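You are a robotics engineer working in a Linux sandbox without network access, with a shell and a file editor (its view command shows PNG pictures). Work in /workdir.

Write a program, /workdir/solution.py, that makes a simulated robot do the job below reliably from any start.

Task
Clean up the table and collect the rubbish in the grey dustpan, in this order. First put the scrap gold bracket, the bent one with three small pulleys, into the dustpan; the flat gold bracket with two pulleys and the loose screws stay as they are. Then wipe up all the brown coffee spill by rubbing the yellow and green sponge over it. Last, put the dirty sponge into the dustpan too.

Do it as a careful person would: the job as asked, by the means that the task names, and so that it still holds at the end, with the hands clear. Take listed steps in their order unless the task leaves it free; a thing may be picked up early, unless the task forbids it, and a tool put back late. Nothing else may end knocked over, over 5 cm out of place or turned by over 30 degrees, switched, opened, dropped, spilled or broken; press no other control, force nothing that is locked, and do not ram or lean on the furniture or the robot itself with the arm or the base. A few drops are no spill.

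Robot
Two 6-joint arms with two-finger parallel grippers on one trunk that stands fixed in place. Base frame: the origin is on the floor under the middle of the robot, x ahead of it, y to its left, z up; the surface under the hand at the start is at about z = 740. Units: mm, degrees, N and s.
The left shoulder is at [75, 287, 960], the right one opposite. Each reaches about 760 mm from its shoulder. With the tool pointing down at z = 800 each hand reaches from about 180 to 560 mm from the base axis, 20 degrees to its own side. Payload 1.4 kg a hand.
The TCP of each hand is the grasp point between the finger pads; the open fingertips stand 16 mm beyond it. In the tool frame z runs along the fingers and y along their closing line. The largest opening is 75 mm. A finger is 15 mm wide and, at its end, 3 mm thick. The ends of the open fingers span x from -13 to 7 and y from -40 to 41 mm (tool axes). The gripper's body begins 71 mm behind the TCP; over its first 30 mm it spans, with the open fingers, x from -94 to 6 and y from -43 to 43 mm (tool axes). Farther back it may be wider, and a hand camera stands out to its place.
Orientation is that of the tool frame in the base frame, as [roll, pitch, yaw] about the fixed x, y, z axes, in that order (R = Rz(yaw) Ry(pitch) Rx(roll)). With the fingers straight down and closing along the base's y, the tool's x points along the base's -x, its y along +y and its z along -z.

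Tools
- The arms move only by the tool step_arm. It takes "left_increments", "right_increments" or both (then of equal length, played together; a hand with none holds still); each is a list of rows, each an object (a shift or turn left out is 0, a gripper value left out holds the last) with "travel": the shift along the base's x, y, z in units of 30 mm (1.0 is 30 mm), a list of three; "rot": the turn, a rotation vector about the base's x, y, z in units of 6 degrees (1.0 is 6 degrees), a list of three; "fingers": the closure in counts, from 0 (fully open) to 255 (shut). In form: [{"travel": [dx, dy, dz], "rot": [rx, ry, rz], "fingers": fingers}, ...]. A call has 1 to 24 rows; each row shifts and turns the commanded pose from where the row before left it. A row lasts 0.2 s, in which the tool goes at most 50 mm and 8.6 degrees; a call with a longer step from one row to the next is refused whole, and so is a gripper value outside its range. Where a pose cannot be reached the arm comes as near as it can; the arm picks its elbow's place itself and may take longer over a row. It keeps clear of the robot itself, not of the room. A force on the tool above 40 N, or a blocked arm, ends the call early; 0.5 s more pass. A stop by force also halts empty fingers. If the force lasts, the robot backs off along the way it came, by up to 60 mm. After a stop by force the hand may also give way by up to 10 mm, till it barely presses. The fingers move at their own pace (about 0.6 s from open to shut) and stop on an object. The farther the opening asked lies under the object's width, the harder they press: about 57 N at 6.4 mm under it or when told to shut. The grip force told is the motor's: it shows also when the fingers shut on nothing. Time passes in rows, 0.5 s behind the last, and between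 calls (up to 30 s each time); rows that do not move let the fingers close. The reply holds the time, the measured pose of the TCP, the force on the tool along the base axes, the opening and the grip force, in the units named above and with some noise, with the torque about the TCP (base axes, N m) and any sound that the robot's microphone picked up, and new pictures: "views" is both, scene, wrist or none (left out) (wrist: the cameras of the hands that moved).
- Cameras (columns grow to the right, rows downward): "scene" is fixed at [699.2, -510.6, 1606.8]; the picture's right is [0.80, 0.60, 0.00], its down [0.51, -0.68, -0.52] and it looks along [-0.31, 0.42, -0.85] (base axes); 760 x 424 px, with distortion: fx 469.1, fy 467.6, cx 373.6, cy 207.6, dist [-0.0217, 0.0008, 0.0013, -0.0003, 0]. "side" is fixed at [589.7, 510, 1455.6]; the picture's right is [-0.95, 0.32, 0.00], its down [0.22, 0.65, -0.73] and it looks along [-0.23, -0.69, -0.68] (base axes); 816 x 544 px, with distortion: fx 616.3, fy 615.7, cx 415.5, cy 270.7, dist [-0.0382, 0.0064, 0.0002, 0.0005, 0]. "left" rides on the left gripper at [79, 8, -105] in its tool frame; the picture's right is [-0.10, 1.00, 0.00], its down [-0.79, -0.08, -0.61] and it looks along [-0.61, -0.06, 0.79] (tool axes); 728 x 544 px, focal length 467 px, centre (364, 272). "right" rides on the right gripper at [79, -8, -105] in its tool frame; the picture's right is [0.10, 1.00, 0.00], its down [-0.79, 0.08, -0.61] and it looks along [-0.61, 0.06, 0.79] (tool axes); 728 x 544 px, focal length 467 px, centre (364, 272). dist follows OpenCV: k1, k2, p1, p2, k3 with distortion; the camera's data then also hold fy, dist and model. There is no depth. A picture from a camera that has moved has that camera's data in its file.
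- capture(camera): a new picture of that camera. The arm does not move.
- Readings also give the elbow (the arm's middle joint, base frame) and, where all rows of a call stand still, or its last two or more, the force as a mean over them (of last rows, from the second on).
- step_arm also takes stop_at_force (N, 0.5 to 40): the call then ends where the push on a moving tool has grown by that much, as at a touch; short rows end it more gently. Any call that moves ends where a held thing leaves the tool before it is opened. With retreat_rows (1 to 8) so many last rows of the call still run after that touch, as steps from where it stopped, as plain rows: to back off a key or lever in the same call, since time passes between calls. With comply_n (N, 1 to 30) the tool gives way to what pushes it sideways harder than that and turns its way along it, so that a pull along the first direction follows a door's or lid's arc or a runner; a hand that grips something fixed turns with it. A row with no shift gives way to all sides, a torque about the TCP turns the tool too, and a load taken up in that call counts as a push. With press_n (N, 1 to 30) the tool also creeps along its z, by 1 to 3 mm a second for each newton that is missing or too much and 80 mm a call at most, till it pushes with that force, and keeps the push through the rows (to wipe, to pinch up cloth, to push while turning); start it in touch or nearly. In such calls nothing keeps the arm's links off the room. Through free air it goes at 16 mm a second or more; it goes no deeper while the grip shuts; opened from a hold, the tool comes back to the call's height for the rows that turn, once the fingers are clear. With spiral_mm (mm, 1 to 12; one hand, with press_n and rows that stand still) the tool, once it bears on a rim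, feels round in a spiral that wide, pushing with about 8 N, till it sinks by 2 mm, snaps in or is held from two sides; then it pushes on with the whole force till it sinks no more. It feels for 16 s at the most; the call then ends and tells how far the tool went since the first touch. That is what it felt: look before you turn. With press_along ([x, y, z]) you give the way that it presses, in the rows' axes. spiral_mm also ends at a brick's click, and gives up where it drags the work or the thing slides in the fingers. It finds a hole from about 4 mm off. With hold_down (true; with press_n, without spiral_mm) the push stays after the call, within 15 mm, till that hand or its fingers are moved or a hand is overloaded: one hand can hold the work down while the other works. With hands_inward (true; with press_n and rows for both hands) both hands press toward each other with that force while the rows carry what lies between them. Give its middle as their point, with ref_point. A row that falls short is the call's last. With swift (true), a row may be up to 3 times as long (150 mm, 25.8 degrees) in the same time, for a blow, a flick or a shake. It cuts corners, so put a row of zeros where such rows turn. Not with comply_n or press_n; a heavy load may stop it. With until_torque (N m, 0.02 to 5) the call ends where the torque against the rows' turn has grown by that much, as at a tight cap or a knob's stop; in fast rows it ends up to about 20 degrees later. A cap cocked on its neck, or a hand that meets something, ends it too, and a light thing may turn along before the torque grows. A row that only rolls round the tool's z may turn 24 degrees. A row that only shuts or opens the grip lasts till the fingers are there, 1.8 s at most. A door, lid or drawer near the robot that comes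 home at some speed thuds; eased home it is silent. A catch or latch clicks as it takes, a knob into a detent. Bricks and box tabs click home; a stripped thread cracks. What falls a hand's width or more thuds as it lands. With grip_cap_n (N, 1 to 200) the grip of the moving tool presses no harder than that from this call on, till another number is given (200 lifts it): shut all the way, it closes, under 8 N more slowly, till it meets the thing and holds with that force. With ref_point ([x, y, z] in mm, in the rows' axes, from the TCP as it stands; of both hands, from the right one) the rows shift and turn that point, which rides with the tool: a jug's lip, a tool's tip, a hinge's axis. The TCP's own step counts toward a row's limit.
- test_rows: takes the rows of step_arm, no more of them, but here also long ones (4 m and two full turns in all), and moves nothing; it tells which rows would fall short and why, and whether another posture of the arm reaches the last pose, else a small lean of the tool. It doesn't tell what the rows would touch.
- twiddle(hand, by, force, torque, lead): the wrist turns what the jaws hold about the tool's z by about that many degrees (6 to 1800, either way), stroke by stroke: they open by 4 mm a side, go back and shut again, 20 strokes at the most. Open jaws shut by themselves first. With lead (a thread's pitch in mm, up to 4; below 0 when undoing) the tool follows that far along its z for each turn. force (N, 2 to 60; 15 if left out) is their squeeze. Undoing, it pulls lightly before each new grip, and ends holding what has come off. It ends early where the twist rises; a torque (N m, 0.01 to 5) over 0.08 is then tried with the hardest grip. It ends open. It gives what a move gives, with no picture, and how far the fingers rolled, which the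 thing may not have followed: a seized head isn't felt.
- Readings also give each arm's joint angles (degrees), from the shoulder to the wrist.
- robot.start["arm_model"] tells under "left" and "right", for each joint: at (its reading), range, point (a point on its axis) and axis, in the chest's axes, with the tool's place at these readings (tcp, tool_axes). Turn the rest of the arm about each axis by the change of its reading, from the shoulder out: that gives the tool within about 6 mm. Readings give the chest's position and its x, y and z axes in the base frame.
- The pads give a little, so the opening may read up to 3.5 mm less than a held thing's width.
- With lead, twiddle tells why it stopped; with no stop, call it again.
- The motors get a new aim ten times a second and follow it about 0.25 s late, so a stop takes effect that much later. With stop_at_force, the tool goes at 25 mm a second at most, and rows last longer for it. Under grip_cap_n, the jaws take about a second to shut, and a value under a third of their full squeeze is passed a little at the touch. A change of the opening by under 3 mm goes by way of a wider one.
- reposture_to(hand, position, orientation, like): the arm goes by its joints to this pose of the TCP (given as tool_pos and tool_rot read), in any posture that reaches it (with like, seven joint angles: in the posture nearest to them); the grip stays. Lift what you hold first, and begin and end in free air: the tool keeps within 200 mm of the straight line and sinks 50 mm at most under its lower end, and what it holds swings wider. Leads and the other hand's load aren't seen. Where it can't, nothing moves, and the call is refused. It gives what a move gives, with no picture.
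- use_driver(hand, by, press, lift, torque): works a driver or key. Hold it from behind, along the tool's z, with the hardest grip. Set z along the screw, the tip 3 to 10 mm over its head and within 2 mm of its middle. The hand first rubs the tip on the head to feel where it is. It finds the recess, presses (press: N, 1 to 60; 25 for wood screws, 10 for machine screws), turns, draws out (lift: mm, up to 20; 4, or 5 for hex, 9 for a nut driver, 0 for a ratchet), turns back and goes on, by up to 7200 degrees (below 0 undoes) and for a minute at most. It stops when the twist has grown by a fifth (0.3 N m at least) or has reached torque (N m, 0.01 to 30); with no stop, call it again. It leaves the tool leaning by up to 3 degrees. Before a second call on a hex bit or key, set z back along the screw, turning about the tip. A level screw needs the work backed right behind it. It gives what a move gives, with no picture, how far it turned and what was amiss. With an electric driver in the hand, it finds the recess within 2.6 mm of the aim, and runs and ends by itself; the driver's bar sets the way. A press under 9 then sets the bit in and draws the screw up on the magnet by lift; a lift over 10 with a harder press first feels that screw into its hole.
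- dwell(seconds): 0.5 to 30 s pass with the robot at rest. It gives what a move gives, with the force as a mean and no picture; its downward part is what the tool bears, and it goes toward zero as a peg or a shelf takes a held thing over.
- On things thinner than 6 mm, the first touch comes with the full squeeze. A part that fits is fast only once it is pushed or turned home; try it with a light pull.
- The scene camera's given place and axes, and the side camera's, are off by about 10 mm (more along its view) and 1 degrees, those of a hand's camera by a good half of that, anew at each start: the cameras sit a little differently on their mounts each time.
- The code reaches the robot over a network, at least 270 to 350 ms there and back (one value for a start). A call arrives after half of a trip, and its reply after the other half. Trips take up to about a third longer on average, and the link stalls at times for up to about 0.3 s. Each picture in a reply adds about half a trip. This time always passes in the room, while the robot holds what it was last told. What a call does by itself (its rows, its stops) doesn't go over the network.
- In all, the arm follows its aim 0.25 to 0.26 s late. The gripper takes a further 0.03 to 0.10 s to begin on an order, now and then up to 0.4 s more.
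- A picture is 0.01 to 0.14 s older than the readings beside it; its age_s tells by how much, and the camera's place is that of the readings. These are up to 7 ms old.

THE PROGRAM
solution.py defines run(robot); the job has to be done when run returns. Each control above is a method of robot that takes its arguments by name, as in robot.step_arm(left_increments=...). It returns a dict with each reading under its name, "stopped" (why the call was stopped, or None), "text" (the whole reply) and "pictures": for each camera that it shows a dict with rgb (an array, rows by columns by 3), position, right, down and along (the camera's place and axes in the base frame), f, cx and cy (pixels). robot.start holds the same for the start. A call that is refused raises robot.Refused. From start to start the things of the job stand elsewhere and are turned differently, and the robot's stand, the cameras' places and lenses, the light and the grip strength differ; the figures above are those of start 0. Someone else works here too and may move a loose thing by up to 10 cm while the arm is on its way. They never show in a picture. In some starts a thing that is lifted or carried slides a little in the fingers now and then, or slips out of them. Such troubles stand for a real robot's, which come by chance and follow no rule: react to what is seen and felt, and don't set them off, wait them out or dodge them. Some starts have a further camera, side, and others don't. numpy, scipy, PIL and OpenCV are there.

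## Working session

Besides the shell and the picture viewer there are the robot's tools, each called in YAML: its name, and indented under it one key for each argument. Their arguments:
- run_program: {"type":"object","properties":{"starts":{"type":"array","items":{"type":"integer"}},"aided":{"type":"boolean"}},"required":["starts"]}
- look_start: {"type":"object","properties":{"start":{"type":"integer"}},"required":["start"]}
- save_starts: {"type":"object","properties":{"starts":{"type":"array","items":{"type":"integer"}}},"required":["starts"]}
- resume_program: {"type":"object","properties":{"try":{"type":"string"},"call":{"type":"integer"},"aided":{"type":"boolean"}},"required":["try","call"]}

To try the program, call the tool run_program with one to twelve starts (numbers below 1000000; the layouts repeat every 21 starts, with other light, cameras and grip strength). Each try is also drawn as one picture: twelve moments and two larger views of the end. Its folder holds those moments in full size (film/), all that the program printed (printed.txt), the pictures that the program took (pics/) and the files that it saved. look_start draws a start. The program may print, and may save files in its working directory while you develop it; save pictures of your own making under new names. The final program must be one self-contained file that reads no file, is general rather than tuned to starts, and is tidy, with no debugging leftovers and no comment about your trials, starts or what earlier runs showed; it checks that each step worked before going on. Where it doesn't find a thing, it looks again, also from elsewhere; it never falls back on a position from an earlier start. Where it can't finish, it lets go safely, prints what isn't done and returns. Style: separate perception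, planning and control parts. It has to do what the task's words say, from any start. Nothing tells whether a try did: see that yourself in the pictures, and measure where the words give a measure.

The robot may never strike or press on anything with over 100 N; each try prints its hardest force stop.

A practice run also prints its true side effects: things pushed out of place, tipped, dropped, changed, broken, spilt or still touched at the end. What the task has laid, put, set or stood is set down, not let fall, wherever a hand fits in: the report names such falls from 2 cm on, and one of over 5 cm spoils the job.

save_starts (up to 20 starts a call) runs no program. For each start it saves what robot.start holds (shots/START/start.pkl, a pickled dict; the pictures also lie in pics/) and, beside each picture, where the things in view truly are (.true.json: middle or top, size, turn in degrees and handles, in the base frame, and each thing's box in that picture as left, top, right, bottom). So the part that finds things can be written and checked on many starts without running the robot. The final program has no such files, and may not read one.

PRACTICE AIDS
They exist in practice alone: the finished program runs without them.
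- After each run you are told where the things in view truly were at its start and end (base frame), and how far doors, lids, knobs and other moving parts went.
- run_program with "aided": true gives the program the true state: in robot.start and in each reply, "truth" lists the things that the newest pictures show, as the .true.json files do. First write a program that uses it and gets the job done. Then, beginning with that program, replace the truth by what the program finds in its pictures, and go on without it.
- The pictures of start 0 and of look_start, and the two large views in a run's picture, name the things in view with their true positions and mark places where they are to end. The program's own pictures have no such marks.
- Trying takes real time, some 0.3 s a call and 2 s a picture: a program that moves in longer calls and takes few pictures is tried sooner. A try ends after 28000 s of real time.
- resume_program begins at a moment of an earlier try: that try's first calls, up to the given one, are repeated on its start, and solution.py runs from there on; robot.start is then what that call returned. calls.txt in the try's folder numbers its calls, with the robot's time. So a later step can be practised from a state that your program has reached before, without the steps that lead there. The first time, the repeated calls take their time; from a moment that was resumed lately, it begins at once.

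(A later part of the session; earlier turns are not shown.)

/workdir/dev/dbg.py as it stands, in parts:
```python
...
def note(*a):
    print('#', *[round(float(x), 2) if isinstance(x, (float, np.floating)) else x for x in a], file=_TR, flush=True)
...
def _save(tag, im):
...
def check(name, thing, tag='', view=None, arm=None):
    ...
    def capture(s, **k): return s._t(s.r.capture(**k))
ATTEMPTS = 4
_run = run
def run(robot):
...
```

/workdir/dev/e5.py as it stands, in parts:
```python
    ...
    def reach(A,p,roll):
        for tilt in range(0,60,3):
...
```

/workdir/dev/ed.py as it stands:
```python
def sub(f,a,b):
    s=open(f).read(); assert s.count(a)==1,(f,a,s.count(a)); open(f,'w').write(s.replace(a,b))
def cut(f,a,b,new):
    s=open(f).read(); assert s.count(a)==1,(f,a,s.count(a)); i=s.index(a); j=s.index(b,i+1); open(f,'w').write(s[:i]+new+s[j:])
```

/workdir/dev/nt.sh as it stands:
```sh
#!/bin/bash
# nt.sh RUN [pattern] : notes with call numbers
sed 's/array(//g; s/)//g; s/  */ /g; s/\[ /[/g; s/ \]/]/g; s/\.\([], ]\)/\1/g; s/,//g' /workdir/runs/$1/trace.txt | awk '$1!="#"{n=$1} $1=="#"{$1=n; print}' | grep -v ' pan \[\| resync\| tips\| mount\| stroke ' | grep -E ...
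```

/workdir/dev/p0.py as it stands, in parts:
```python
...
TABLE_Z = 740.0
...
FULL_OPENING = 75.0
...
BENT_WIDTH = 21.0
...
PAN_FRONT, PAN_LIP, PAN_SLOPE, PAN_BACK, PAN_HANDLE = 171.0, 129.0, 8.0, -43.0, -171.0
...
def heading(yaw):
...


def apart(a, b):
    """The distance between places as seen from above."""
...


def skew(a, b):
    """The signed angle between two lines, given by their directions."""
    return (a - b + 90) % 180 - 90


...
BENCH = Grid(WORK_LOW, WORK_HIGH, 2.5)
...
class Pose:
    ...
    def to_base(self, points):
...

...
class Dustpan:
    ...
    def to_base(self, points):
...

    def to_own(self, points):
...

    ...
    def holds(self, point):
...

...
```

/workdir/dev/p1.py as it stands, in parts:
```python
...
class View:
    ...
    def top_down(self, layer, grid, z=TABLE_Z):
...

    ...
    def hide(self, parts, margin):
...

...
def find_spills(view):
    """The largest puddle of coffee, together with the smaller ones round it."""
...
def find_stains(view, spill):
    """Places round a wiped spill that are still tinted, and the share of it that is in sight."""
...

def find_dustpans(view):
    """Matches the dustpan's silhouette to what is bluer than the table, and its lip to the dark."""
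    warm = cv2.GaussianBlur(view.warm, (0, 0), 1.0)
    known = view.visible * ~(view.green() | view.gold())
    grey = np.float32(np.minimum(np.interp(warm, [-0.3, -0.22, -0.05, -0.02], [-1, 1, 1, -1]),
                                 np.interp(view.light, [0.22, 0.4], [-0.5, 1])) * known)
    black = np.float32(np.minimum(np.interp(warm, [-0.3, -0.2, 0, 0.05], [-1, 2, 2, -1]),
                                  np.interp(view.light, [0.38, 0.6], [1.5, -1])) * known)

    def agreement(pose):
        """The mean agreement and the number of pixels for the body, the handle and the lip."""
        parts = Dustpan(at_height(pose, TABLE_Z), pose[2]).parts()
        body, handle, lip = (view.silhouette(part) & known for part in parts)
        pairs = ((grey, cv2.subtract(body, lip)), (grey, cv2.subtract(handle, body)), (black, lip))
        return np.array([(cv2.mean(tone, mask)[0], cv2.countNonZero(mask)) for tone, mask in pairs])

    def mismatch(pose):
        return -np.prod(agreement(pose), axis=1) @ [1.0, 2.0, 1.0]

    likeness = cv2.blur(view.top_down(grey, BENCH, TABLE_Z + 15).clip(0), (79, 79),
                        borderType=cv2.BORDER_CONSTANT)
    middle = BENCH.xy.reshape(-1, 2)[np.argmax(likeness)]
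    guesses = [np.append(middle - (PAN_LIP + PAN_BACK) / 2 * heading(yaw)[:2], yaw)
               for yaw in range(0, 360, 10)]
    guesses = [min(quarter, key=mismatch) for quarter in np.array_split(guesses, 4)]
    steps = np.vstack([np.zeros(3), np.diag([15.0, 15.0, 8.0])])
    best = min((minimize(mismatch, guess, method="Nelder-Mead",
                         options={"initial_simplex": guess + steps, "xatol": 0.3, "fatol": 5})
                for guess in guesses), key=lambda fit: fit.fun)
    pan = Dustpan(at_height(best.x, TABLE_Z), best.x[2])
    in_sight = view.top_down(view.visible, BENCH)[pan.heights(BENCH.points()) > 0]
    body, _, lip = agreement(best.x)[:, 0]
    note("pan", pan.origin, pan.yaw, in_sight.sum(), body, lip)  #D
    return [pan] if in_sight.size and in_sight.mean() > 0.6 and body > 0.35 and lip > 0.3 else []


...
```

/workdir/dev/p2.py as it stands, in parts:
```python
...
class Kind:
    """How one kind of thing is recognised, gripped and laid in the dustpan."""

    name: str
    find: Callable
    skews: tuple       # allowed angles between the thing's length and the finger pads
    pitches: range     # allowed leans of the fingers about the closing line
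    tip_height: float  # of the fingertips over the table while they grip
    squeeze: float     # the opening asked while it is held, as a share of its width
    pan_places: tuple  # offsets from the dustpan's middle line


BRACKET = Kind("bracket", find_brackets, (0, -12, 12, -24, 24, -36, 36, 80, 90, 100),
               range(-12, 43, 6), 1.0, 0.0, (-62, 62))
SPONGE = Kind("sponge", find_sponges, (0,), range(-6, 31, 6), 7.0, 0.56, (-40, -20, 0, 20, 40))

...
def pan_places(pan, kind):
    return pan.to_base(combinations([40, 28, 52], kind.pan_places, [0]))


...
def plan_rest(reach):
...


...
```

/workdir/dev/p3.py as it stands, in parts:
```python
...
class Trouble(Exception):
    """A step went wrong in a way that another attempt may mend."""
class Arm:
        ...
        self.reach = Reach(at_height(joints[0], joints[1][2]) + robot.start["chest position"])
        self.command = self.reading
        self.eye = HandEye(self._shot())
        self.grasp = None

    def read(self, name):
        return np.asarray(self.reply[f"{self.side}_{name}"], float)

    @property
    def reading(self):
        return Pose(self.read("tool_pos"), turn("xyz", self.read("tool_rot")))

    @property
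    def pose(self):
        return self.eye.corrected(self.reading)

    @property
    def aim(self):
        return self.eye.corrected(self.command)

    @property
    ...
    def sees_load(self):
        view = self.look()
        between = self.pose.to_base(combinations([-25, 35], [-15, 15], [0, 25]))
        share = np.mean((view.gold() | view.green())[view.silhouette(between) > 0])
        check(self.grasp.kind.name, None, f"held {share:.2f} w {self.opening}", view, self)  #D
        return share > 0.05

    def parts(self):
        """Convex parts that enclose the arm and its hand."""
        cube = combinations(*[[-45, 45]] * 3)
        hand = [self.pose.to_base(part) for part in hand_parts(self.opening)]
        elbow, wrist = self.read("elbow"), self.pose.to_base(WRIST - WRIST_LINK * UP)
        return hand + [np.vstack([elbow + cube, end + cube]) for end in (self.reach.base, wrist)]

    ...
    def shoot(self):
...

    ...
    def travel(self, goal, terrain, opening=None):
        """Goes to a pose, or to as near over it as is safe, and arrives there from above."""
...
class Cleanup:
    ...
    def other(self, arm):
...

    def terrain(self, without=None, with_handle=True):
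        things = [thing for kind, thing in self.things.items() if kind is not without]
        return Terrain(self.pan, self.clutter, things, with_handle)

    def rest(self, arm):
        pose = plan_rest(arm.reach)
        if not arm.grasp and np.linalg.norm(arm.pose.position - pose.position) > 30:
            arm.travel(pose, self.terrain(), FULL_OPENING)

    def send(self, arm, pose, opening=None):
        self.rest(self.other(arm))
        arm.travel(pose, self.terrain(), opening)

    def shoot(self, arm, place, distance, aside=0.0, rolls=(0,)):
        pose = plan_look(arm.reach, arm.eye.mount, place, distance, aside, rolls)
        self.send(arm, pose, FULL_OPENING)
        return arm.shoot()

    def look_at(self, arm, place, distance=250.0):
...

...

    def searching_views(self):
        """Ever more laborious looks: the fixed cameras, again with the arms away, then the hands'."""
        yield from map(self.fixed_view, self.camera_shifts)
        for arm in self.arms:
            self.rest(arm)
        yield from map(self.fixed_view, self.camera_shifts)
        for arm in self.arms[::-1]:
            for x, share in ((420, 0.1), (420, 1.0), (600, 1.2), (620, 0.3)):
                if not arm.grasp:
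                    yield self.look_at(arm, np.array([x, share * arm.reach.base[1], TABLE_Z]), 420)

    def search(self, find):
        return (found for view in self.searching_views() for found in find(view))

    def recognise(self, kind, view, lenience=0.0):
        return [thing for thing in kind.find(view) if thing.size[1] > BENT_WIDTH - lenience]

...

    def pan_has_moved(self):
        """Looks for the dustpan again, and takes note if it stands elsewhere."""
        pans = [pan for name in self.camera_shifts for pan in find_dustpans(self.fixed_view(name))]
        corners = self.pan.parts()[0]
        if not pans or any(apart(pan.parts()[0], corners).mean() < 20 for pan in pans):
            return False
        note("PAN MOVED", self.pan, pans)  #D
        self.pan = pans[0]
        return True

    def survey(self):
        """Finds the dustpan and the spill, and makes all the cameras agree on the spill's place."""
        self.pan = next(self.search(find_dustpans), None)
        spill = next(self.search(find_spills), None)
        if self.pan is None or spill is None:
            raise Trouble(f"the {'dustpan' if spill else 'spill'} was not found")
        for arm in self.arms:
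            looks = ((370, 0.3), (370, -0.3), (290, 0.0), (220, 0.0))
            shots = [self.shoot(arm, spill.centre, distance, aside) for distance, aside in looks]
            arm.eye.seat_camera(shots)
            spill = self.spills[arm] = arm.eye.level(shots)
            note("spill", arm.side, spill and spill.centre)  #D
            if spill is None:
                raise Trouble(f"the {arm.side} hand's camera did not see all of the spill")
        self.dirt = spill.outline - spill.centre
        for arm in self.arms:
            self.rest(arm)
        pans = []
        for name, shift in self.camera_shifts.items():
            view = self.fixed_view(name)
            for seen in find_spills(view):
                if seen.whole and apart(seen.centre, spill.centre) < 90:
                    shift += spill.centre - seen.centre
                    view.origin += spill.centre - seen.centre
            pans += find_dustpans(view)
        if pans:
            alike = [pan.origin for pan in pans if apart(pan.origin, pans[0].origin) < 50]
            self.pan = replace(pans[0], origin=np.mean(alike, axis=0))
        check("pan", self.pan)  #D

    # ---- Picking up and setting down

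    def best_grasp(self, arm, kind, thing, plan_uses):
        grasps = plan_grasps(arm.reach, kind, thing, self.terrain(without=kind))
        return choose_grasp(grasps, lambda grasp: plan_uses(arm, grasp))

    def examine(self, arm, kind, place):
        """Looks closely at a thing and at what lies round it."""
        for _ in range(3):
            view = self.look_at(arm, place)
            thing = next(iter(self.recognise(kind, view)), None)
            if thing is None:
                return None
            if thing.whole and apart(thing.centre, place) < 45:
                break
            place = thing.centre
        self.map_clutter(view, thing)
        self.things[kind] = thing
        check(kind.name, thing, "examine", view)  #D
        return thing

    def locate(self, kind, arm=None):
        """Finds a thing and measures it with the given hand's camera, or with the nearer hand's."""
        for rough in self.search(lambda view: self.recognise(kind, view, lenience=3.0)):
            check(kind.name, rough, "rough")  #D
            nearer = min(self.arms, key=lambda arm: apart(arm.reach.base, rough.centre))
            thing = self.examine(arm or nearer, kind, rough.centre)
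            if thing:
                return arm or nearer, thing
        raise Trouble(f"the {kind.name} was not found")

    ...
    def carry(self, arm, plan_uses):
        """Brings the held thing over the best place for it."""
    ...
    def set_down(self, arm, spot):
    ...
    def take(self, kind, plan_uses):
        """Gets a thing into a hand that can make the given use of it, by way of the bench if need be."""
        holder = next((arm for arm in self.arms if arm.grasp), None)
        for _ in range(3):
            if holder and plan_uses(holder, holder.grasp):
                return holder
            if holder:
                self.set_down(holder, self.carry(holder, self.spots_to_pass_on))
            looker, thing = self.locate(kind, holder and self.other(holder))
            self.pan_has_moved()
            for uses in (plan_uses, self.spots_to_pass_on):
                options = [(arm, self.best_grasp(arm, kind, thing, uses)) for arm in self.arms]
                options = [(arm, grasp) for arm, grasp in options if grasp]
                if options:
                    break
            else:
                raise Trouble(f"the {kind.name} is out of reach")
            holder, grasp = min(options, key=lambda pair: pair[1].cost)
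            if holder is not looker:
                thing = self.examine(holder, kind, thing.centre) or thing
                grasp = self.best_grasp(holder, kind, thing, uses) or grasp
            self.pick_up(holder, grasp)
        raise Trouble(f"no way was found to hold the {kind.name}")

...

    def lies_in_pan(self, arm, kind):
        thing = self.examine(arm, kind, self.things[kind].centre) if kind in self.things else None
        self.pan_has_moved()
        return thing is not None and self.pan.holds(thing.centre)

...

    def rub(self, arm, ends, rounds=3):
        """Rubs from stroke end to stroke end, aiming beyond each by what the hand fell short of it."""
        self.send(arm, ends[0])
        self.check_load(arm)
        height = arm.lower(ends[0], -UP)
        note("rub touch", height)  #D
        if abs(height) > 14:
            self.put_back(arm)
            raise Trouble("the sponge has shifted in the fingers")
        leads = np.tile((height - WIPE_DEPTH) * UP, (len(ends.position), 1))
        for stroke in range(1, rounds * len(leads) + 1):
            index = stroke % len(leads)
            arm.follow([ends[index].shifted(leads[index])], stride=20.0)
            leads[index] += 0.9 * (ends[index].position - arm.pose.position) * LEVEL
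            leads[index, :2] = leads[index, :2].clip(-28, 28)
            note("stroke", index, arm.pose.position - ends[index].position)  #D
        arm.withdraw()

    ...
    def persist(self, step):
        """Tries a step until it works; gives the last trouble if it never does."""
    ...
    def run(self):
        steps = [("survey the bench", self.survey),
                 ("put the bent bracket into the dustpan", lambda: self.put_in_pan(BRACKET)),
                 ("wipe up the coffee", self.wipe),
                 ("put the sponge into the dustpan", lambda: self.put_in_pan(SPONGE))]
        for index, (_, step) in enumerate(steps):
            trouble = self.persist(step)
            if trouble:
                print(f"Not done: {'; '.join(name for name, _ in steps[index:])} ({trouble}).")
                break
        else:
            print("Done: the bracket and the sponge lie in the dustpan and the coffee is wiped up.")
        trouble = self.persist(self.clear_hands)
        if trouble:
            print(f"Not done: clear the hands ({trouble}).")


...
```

```bash
cd /workdir/dev; cp p0.py p1.py p2.py p3.py /tmp/; mkdir -p bak/v012; cp p?.py dbg.py bak/v012; ./nt.sh 012_start9 'MOVED|check pan|^[0-9]* pan|TROUBLE' 260; grep -n '^# pan' ../runs/012_start9/trace.txt | cut -c1-80 | head -12; for s in 0 3 8 9 18; do echo == $s; ./nt.sh 012_start$s 'touch|held|wipe|stains|set down' 90 | sed 's/None in hand//; s/bracket held/B/; s/sponge held/S/' | tr '\n' ';'; echo; done; python mm.py 3 0.6 '012_*/*stains*'
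```

```text
22 pan ([437.3 -316.8 740] 89 0 True err [2.6 1.2 -32] yaw 0
45 PAN MOVED Dustpan(origin=[436.6 -359.8 740] yaw=np.float64(89.173427267167 [Dustpan(origin=[437.9 -251.7 740] yaw=np.float64(267.4638411291828]
45 TROUBLE the dustpan has moved
67 PAN MOVED Dustpan(origin=[437.9 -251.7 740] yaw=np.float64(267.4638411291828 [Dustpan(origin=[433.1 -361.8 740] yaw=np.float64(88.68948132792906 Dustpan(origin=[439 -358 740] yaw=np.float64(89.94542110231998]
1:# pan [ 437.5 -344.3  740. ] 89.2 8805 0.72 1.33
31:# pan [ 434.3 -361.5  740. ] 89.17 8778 0.72 1.34
32:# pan [ 439.  -358.2  740. ] 90.08 8768 0.9 1.38
38:# pan [ 432.8 -361.1  740. ] 88.8 8778 0.68 1.32
39:# pan [ 438.1 -353.6  740. ] 90.61 4392 0.9 -0.35
65:# pan [ 437.9 -251.7  740. ] 267.46 5996 0.76 0.57
66:# pan [ 437.4 -358.6  740. ] 90.74 5080 0.8 1.38
74:# pan [ 438.1 -250.   740. ] 266.47 6011 0.77 0.55
75:# pan [ 437.3 -358.5  740. ] 90.48 5480 0.78 1.4
93:# pan [ 433.1 -361.8  740. ] 88.69 8647 0.64 1.36
94:# pan [ 439. -358.  740.] 89.95 5410 0.73 1.33
102:# pan [ 434.  -360.9  740. ] 89.17 8759 0.69 1.31
== 0
42 touch -6.67 0.0;46 B 0.28 w 52.9  [7.6 0.1 2.5] thought [10.9 -0 -6.3];48 B 0.27 w 52.4  [8.3 0.1 4.4] thought [10.9 -0 -6.3];57 set down 7.8;83 touch 0.24 0.0;89 S 1.00 w 36.6  [-4.7 3.4 17.3] thought [0.2 -0 13.5];89 wipe 1.76 [[461 -19 768.5];91 S 1.00 w 36.6  [-5.5 3.7 18.1] thought [0.2 -0 13.5];102 rub touch -0.6;123 S 1.00 w 36.7  [-1.9 1.3 15.5] thought [0.2 -0 13.5];125 stains 0 1.0;128 S 1.00 w 36.7  [0.5 1.9 15.5] thought [0.2 -0 13.5];137 set down -3.4;158 touch 6.87 -6.67;165 S 1.00 w 37.1  [6.3 -1.1 11.1] thought [5.3 0 13.2];167 S 1.00 w 37.1  [1.1 -0.7 9.4] thought [5.3 0 13.2];180 set down -3.9;
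== 3
40 touch 2.04 0.0;44 B 0.29 w 26.7  [-1.5 -2 8] thought [2.6 0 3.6];46 B 0.27 w 26.7  [-6.5 -2.5 5.8] thought [2.6 0 3.6];56 set down 0.3;85 touch 1.41 2.04;92 S 0.99 w 36.8  [-6.6 -5.5 19.2] thought [-6.4 -0 19.6];92 wipe 4.26 [[410.3 -42.1 774.8];94 S 1.00 w 36.8  [-9.2 -3.3 16.8] thought [-6.4 -0 19.6];104 rub touch -6.1;125 S 1.00 w 36.7  [-10.2 -1.6 16.5] thought [-6.4 -0 19.6];127 stains 0 1.0;130 S 1.00 w 36.7  [-14 -1.5 15.1] thought [-6.4 -0 19.6];144 set down -10.8;
== 8
40 touch 3.88 0.0;44 B 0.32 w 28.9  [5.4 -5 6.5] thought [4.5 -0.2 7.6];46 B 0.44 w 28.5  [2.9 -0.1 1.6] thought [4.5 -0.2 7.6];57 set down -2.8;83 touch 6.72 0.0;89 S 1.00 w 37.3  [0.2 7.5 15.4] thought [2.5 0 13.3];89 wipe 10.66 [[468.2 -15.9 769.5];91 S 1.00 w 37.3  [16.4 0.4 11.7] thought [2.5 0 13.3];103 rub touch -2.0;124 S 1.00 w 37.2  [0.2 8.3 15.4] thought [2.5 0 13.3];131 stains 0 1.0;134 S 1.00 w 37.2  [-5.7 17.6 18.6] thought [2.5 0 13.3];142 set down -0.2;165 touch -3.29 3.88;171 S 1.00 w 37.0  [-7.1 -4.8 15.9] thought [-3.4 -0 15.8];173 S 1.00 w 37.0  [-5.8 1.1 13.1] thought [-3.4 -0 15.8];187 set down -5.8;
== 9
39 touch 2.68 0.0;43 B 0.26 w 26.1  [-4.9 -0.1 11.9] thought [0.1 0 8.9];45 B 0.23 w 26.1  [-7.7 -0.7 11.3] thought [0.1 0 8.9];50 B 0.23 w 26.1  [-6.9 -0.8 10.2] thought [0.1 0 8.9];60 set down 1.0;89 touch -1.58 0.0;96 S 1.00 w 36.9  [-7.1 0.3 17.5] thought [-2.9 0 14.9];96 wipe 8.59 [[430.9 -36.8 769.4];98 S 1.00 w 36.9  [-6 2.4 18.6] thought [-2.9 0 14.9];106 rub touch 0.2;127 S 1.00 w 36.9  [-6.5 0.2 17.2] thought [-2.9 0 14.9];129 stains 0 1.0;132 S 1.00 w 36.9  [-6 2.5 18.2] thought [-2.9 0 14.9];140 set down 1.2;163 touch -1.48 2.68;170 S 1.00 w 36.2  [-2.6 2 13.2] thought [-3.4 -0 14.7];173 S 1.00 w 36.2  [-5.9 1.5 10.3] thought [-3.4 -0 14.7];188 set down -6.2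;
== 18
41 touch 2.64 0.0;45 B 0.25 w 8.4  [14.9 -7.1 -3.5] thought [10 -0.3 2.1];47 B 0.32 w 8.4  [14.7 -4 -2.7] thought [10 -0.3 2.1];57 set down 3.3;83 touch 0.09 0.0;90 S 1.00 w 36.2  [-5.8 5.2 18.4] thought [-4.6 -0 16.6];90 wipe 5.1 [[483.2 25.9 771.3];92 S 1.00 w 36.2  [-2.8 6.9 18.1] thought [-4.6 -0 16.6];100 rub touch 0.7;121 S 1.00 w 36.2  [-4.2 2.1 18] thought [-4.6 -0 16.6];123 stains 0 1.0;126 S 1.00 w 36.2  [-4.2 8.5 19] thought [-4.6 -0 16.6];134 set down 0.0;157 touch -2.71 2.64;164 S 1.00 w 36.8  [-4.7 4.5 15.9] thought [-6.8 -0 15.4];167 S 1.00 w 36.8  [-9.2 1.4 13.2] thought [-6.8 -0 15.4];180 set down -2.4;
```

View /workdir/dev/pics/a.png

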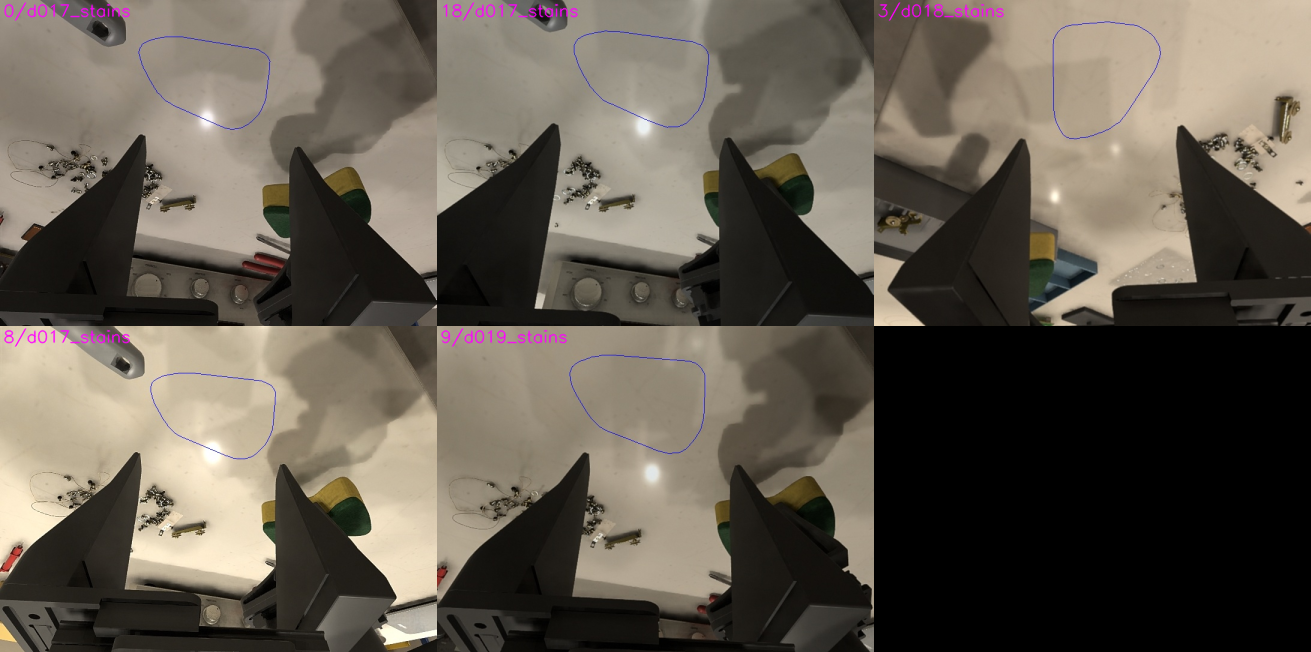

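View /workdir/runs/012_start0/film.png

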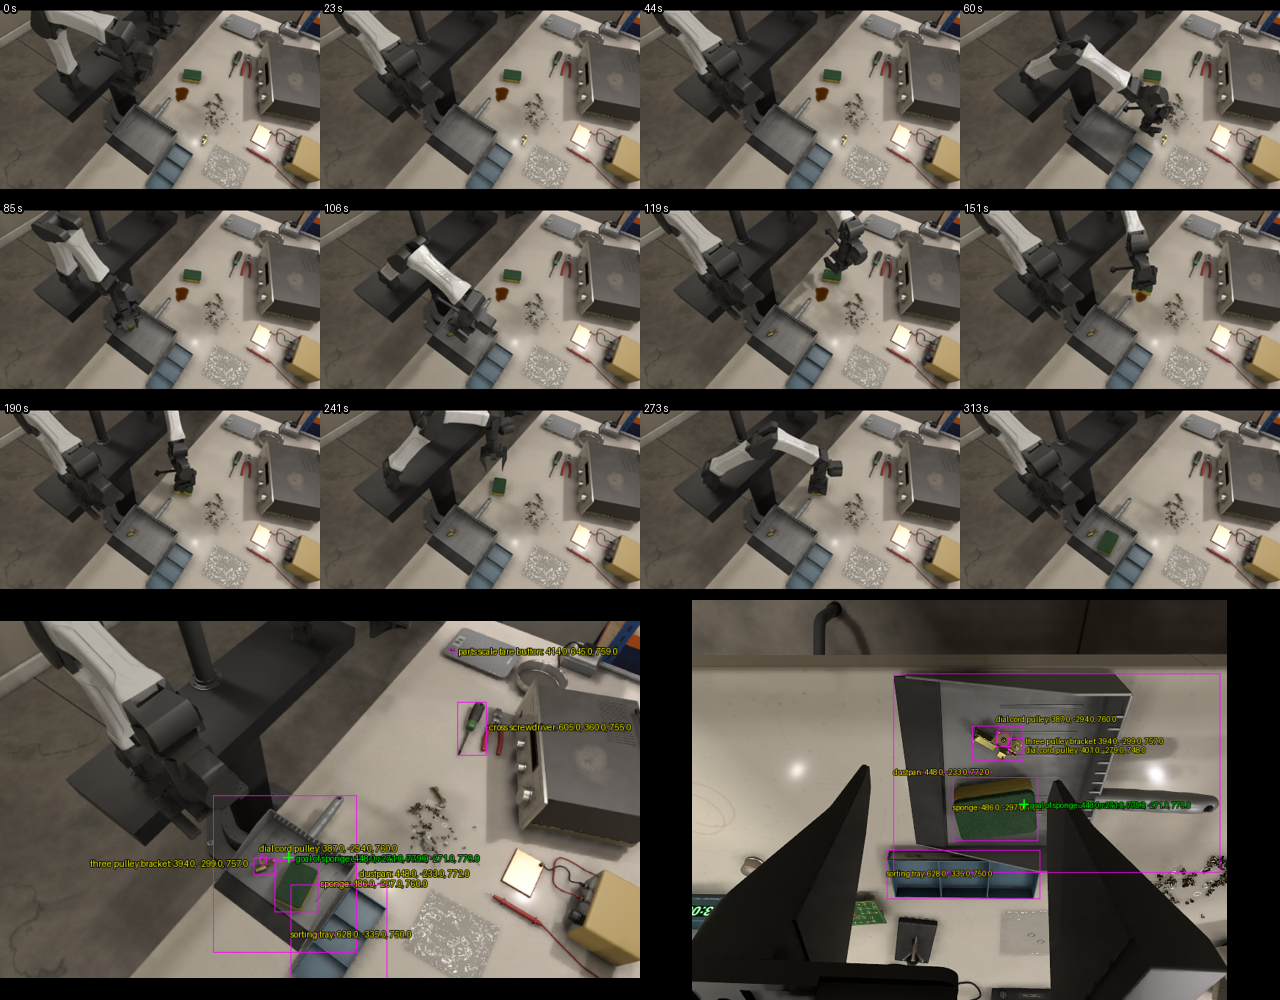

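```bash
cd /workdir/dev; python - <<'EOF'
from ed import *
sub('p0.py','''    def parts(self):
        """The corners of its body''','''    def stands_like(self, other):
        return apart(self.parts()[0], other.parts()[0]).mean() < 20

    def parts(self):
        """The corners of its body''')
sub('p0.py','''    @property
    def centre(self):
        return self.to_base([(PAN_BACK + PAN_LIP) / 2, 0, 0])

''','')
sub('p1.py','''def find_dustpans(view):
    """Matches the dustpan's silhouette to what is bluer than the table, and its lip to the dark."""
''','''def find_dustpans(view, known=None):
    """Matches the dustpan's silhouette to what is bluer than the table, and its lip to the dark.

    A dustpan that is known is only followed from where it stood, and may be half hidden.
    """
''')
cut('p1.py','    likeness = cv2.blur(','    steps = np.vstack(','''    if known:
        guesses = [np.append(known.origin[:2], known.yaw)]
    else:
        likeness = cv2.blur(view.top_down(grey, BENCH, TABLE_Z + 15).clip(0), (79, 79),
                            borderType=cv2.BORDER_CONSTANT)
        middle = BENCH.xy.reshape(-1, 2)[np.argmax(likeness)]
        guesses = [np.append(middle - (PAN_LIP + PAN_BACK) / 2 * heading(yaw)[:2], yaw)
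                   for yaw in range(0, 360, 10)]
        guesses = [min(quarter, key=mismatch) for quarter in np.array_split(guesses, 4)]
''')
sub('p1.py','''    return [pan] if in_sight.size and in_sight.mean() > 0.6 and body > 0.35 and lip > 0.3 else []
''','''    if not in_sight.size or in_sight.mean() < 0.3 or body < 0.35:
        return []
    return [pan] if known or in_sight.mean() > 0.6 and lip > 0.3 else []
''')
sub('p2.py',"    find: Callable\n","    find: Callable\n    least_width: float\n")
sub('p2.py','find_brackets, (0,','find_brackets, BENT_WIDTH, (0,')
sub('p2.py','find_sponges, (0,),','find_sponges, 0.0, (0,),')
sub('p2.py','[40, 28, 52]','[38, 28, 46]')
sub('p3.py',"thing.size[1] > BENT_WIDTH - lenience","thing.size[1] > kind.least_width - lenience")
sub('p3.py',"        return share > 0.05\n","        return share > 0.05 and self.read(\"grip_force\") > 2.5\n")
cut('p3.py','    def rest(','    def shoot(self, arm','''    def rest(self, arm):
        pose = plan_rest(arm.reach)
        if np.linalg.norm(arm.pose.position - pose.position) > 30:
            arm.travel(pose, self.terrain(), None if arm.grasp else FULL_OPENING)

    def send(self, arm, pose, opening=None):
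        if not self.other(arm).grasp:
            self.rest(self.other(arm))
        arm.travel(pose, self.terrain(), opening)

''')
cut('p3.py','    def searching_views(','    def search(','''    def fixed_views(self):
        return map(self.fixed_view, self.camera_shifts)

    def clear_views(self):
        """The fixed cameras' views with both arms out of the way."""
        for arm in self.arms:
            self.rest(arm)
        return list(self.fixed_views())

    def searching_views(self):
        """Ever more laborious looks: by the fixed cameras, then by the hands from many places."""
        yield from self.fixed_views()
        yield from self.clear_views()
        for arm in self.arms[::-1]:
            for x, share in ((420, 0.1), (420, 1.0), (600, 1.2), (620, 0.3)):
                if not arm.grasp:
                    yield self.look_at(arm, np.array([x, share * arm.reach.base[1], TABLE_Z]), 420)

''')
cut('p3.py','    def pan_has_moved(','    def survey(','''    def note_pan(self, views):
        """Takes the dustpan's place from these views; what lies in it goes along."""
        pans = [pan for view in views for pan in find_dustpans(view)]
        if pans:
            alike = [pan.origin for pan in pans if pan.stands_like(pans[0])]
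            before, self.pan = self.pan, replace(pans[0], origin=np.mean(alike, axis=0))
            for thing in self.things.values():
                if before.holds(thing.centre):
                    thing.centre = self.pan.to_base(before.to_own(thing.centre))
        check("pan", self.pan)  #D

    def pan_is_in_place(self):
        """Tells whether the dustpan is seen where it stood; if not, it is looked for anew."""
        if any(pan.stands_like(self.pan)
               for view in self.fixed_views() for pan in find_dustpans(view, self.pan)):
            return True
        print("PAN DOUBT"); note("PAN DOUBT")  #D
        self.note_pan(self.clear_views())
        return False

''')
cut('p3.py','''        for arm in self.arms:
            self.rest(arm)
        pans = []''','    # ---- Picking up','''        views = self.clear_views()
        for view, shift in zip(views, self.camera_shifts.values()):
            for seen in find_spills(view):
                if seen.whole and apart(seen.centre, spill.centre) < 90:
                    shift += spill.centre - seen.centre
                    view.origin += spill.centre - seen.centre
        self.note_pan(views)

''')
cut('p3.py','    def examine(','            if thing is None','''    def examine(self, arm, kind, place, lenience=0.0):
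        """Looks closely at a thing and at what lies round it."""
        for _ in range(3):
            view = self.look_at(arm, place)
            thing = nearest(self.recognise(kind, view, lenience), place)
''')
sub('p0.py',"def skew(","def nearest(things, place):\n    return min(things, key=lambda thing: apart(thing.centre, place), default=None)\n\n\ndef skew(")
sub('p3.py',"""            nearer = min(self.arms, key=lambda arm: apart(arm.reach.base, rough.centre))
            thing = self.examine(arm or nearer, kind, rough.centre)
            if thing:
                return arm or nearer, thing
""","""            looker = arm or self.arm_near(rough.centre)
            thing = self.examine(looker, kind, rough.centre)
            if thing:
                return looker, thing
""")
sub('p3.py',"    def terrain(","    def arm_near(self, place):\n        return min(self.arms, key=lambda arm: apart(arm.reach.base, place))\n\n    def terrain(")
sub('p3.py',"            self.pan_has_moved()\n            for uses","            self.pan_is_in_place()\n            for uses")
cut('p3.py','    def lies_in_pan(','    def rub(','''    def lies_in_pan(self, kind):
        place = self.things[kind].centre
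        thing = self.examine(self.arm_near(place), kind, place, lenience=5.0)
        self.pan_is_in_place()
        return thing is not None and self.pan.holds(thing.centre)

    def put_in_pan(self, kind):
        arm = self.take(kind, self.spots_in_pan)
        spot = self.carry(arm, self.spots_in_pan)
        if not self.pan_is_in_place():
            spot = self.carry(arm, self.spots_in_pan)
        self.set_down(arm, spot)
        if not self.lies_in_pan(kind):
            raise Trouble(f"the {kind.name} is not seen in the dustpan")

''')
sub('p3.py','''        place = self.things[kind].centre
        thing = self.examine(self.arm_near(place), kind, place, lenience=5.0)
        self.pan_is_in_place()
''','''        self.pan_is_in_place()
        place = self.things[kind].centre
        thing = self.examine(self.arm_near(place), kind, place, lenience=5.0)
''')
sub('p3.py','''        trouble = self.persist(self.clear_hands)
''','''        final_look(self)  #D
        trouble = self.persist(self.clear_hands)
''')
sub('dbg.py',"ATTEMPTS = 4\n","""ATTEMPTS = 6
def final_look(job):
    try:
        arm = job.arms[1]; view = arm.eye.view(job.shoot(arm, job.spills[arm].centre, 260)); view.hide(job.pan.parts(), 8)
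        st, share = find_stains(view, job.spills[arm]); note('final stains', len(st), share); _save('final', view.rgb)
        if len(st): print('FINAL STAINS', len(st))
    except Exception as e: print('final look', repr(e))
""")
EOF
./build.sh
```

```text
1510 ../solution.py
```

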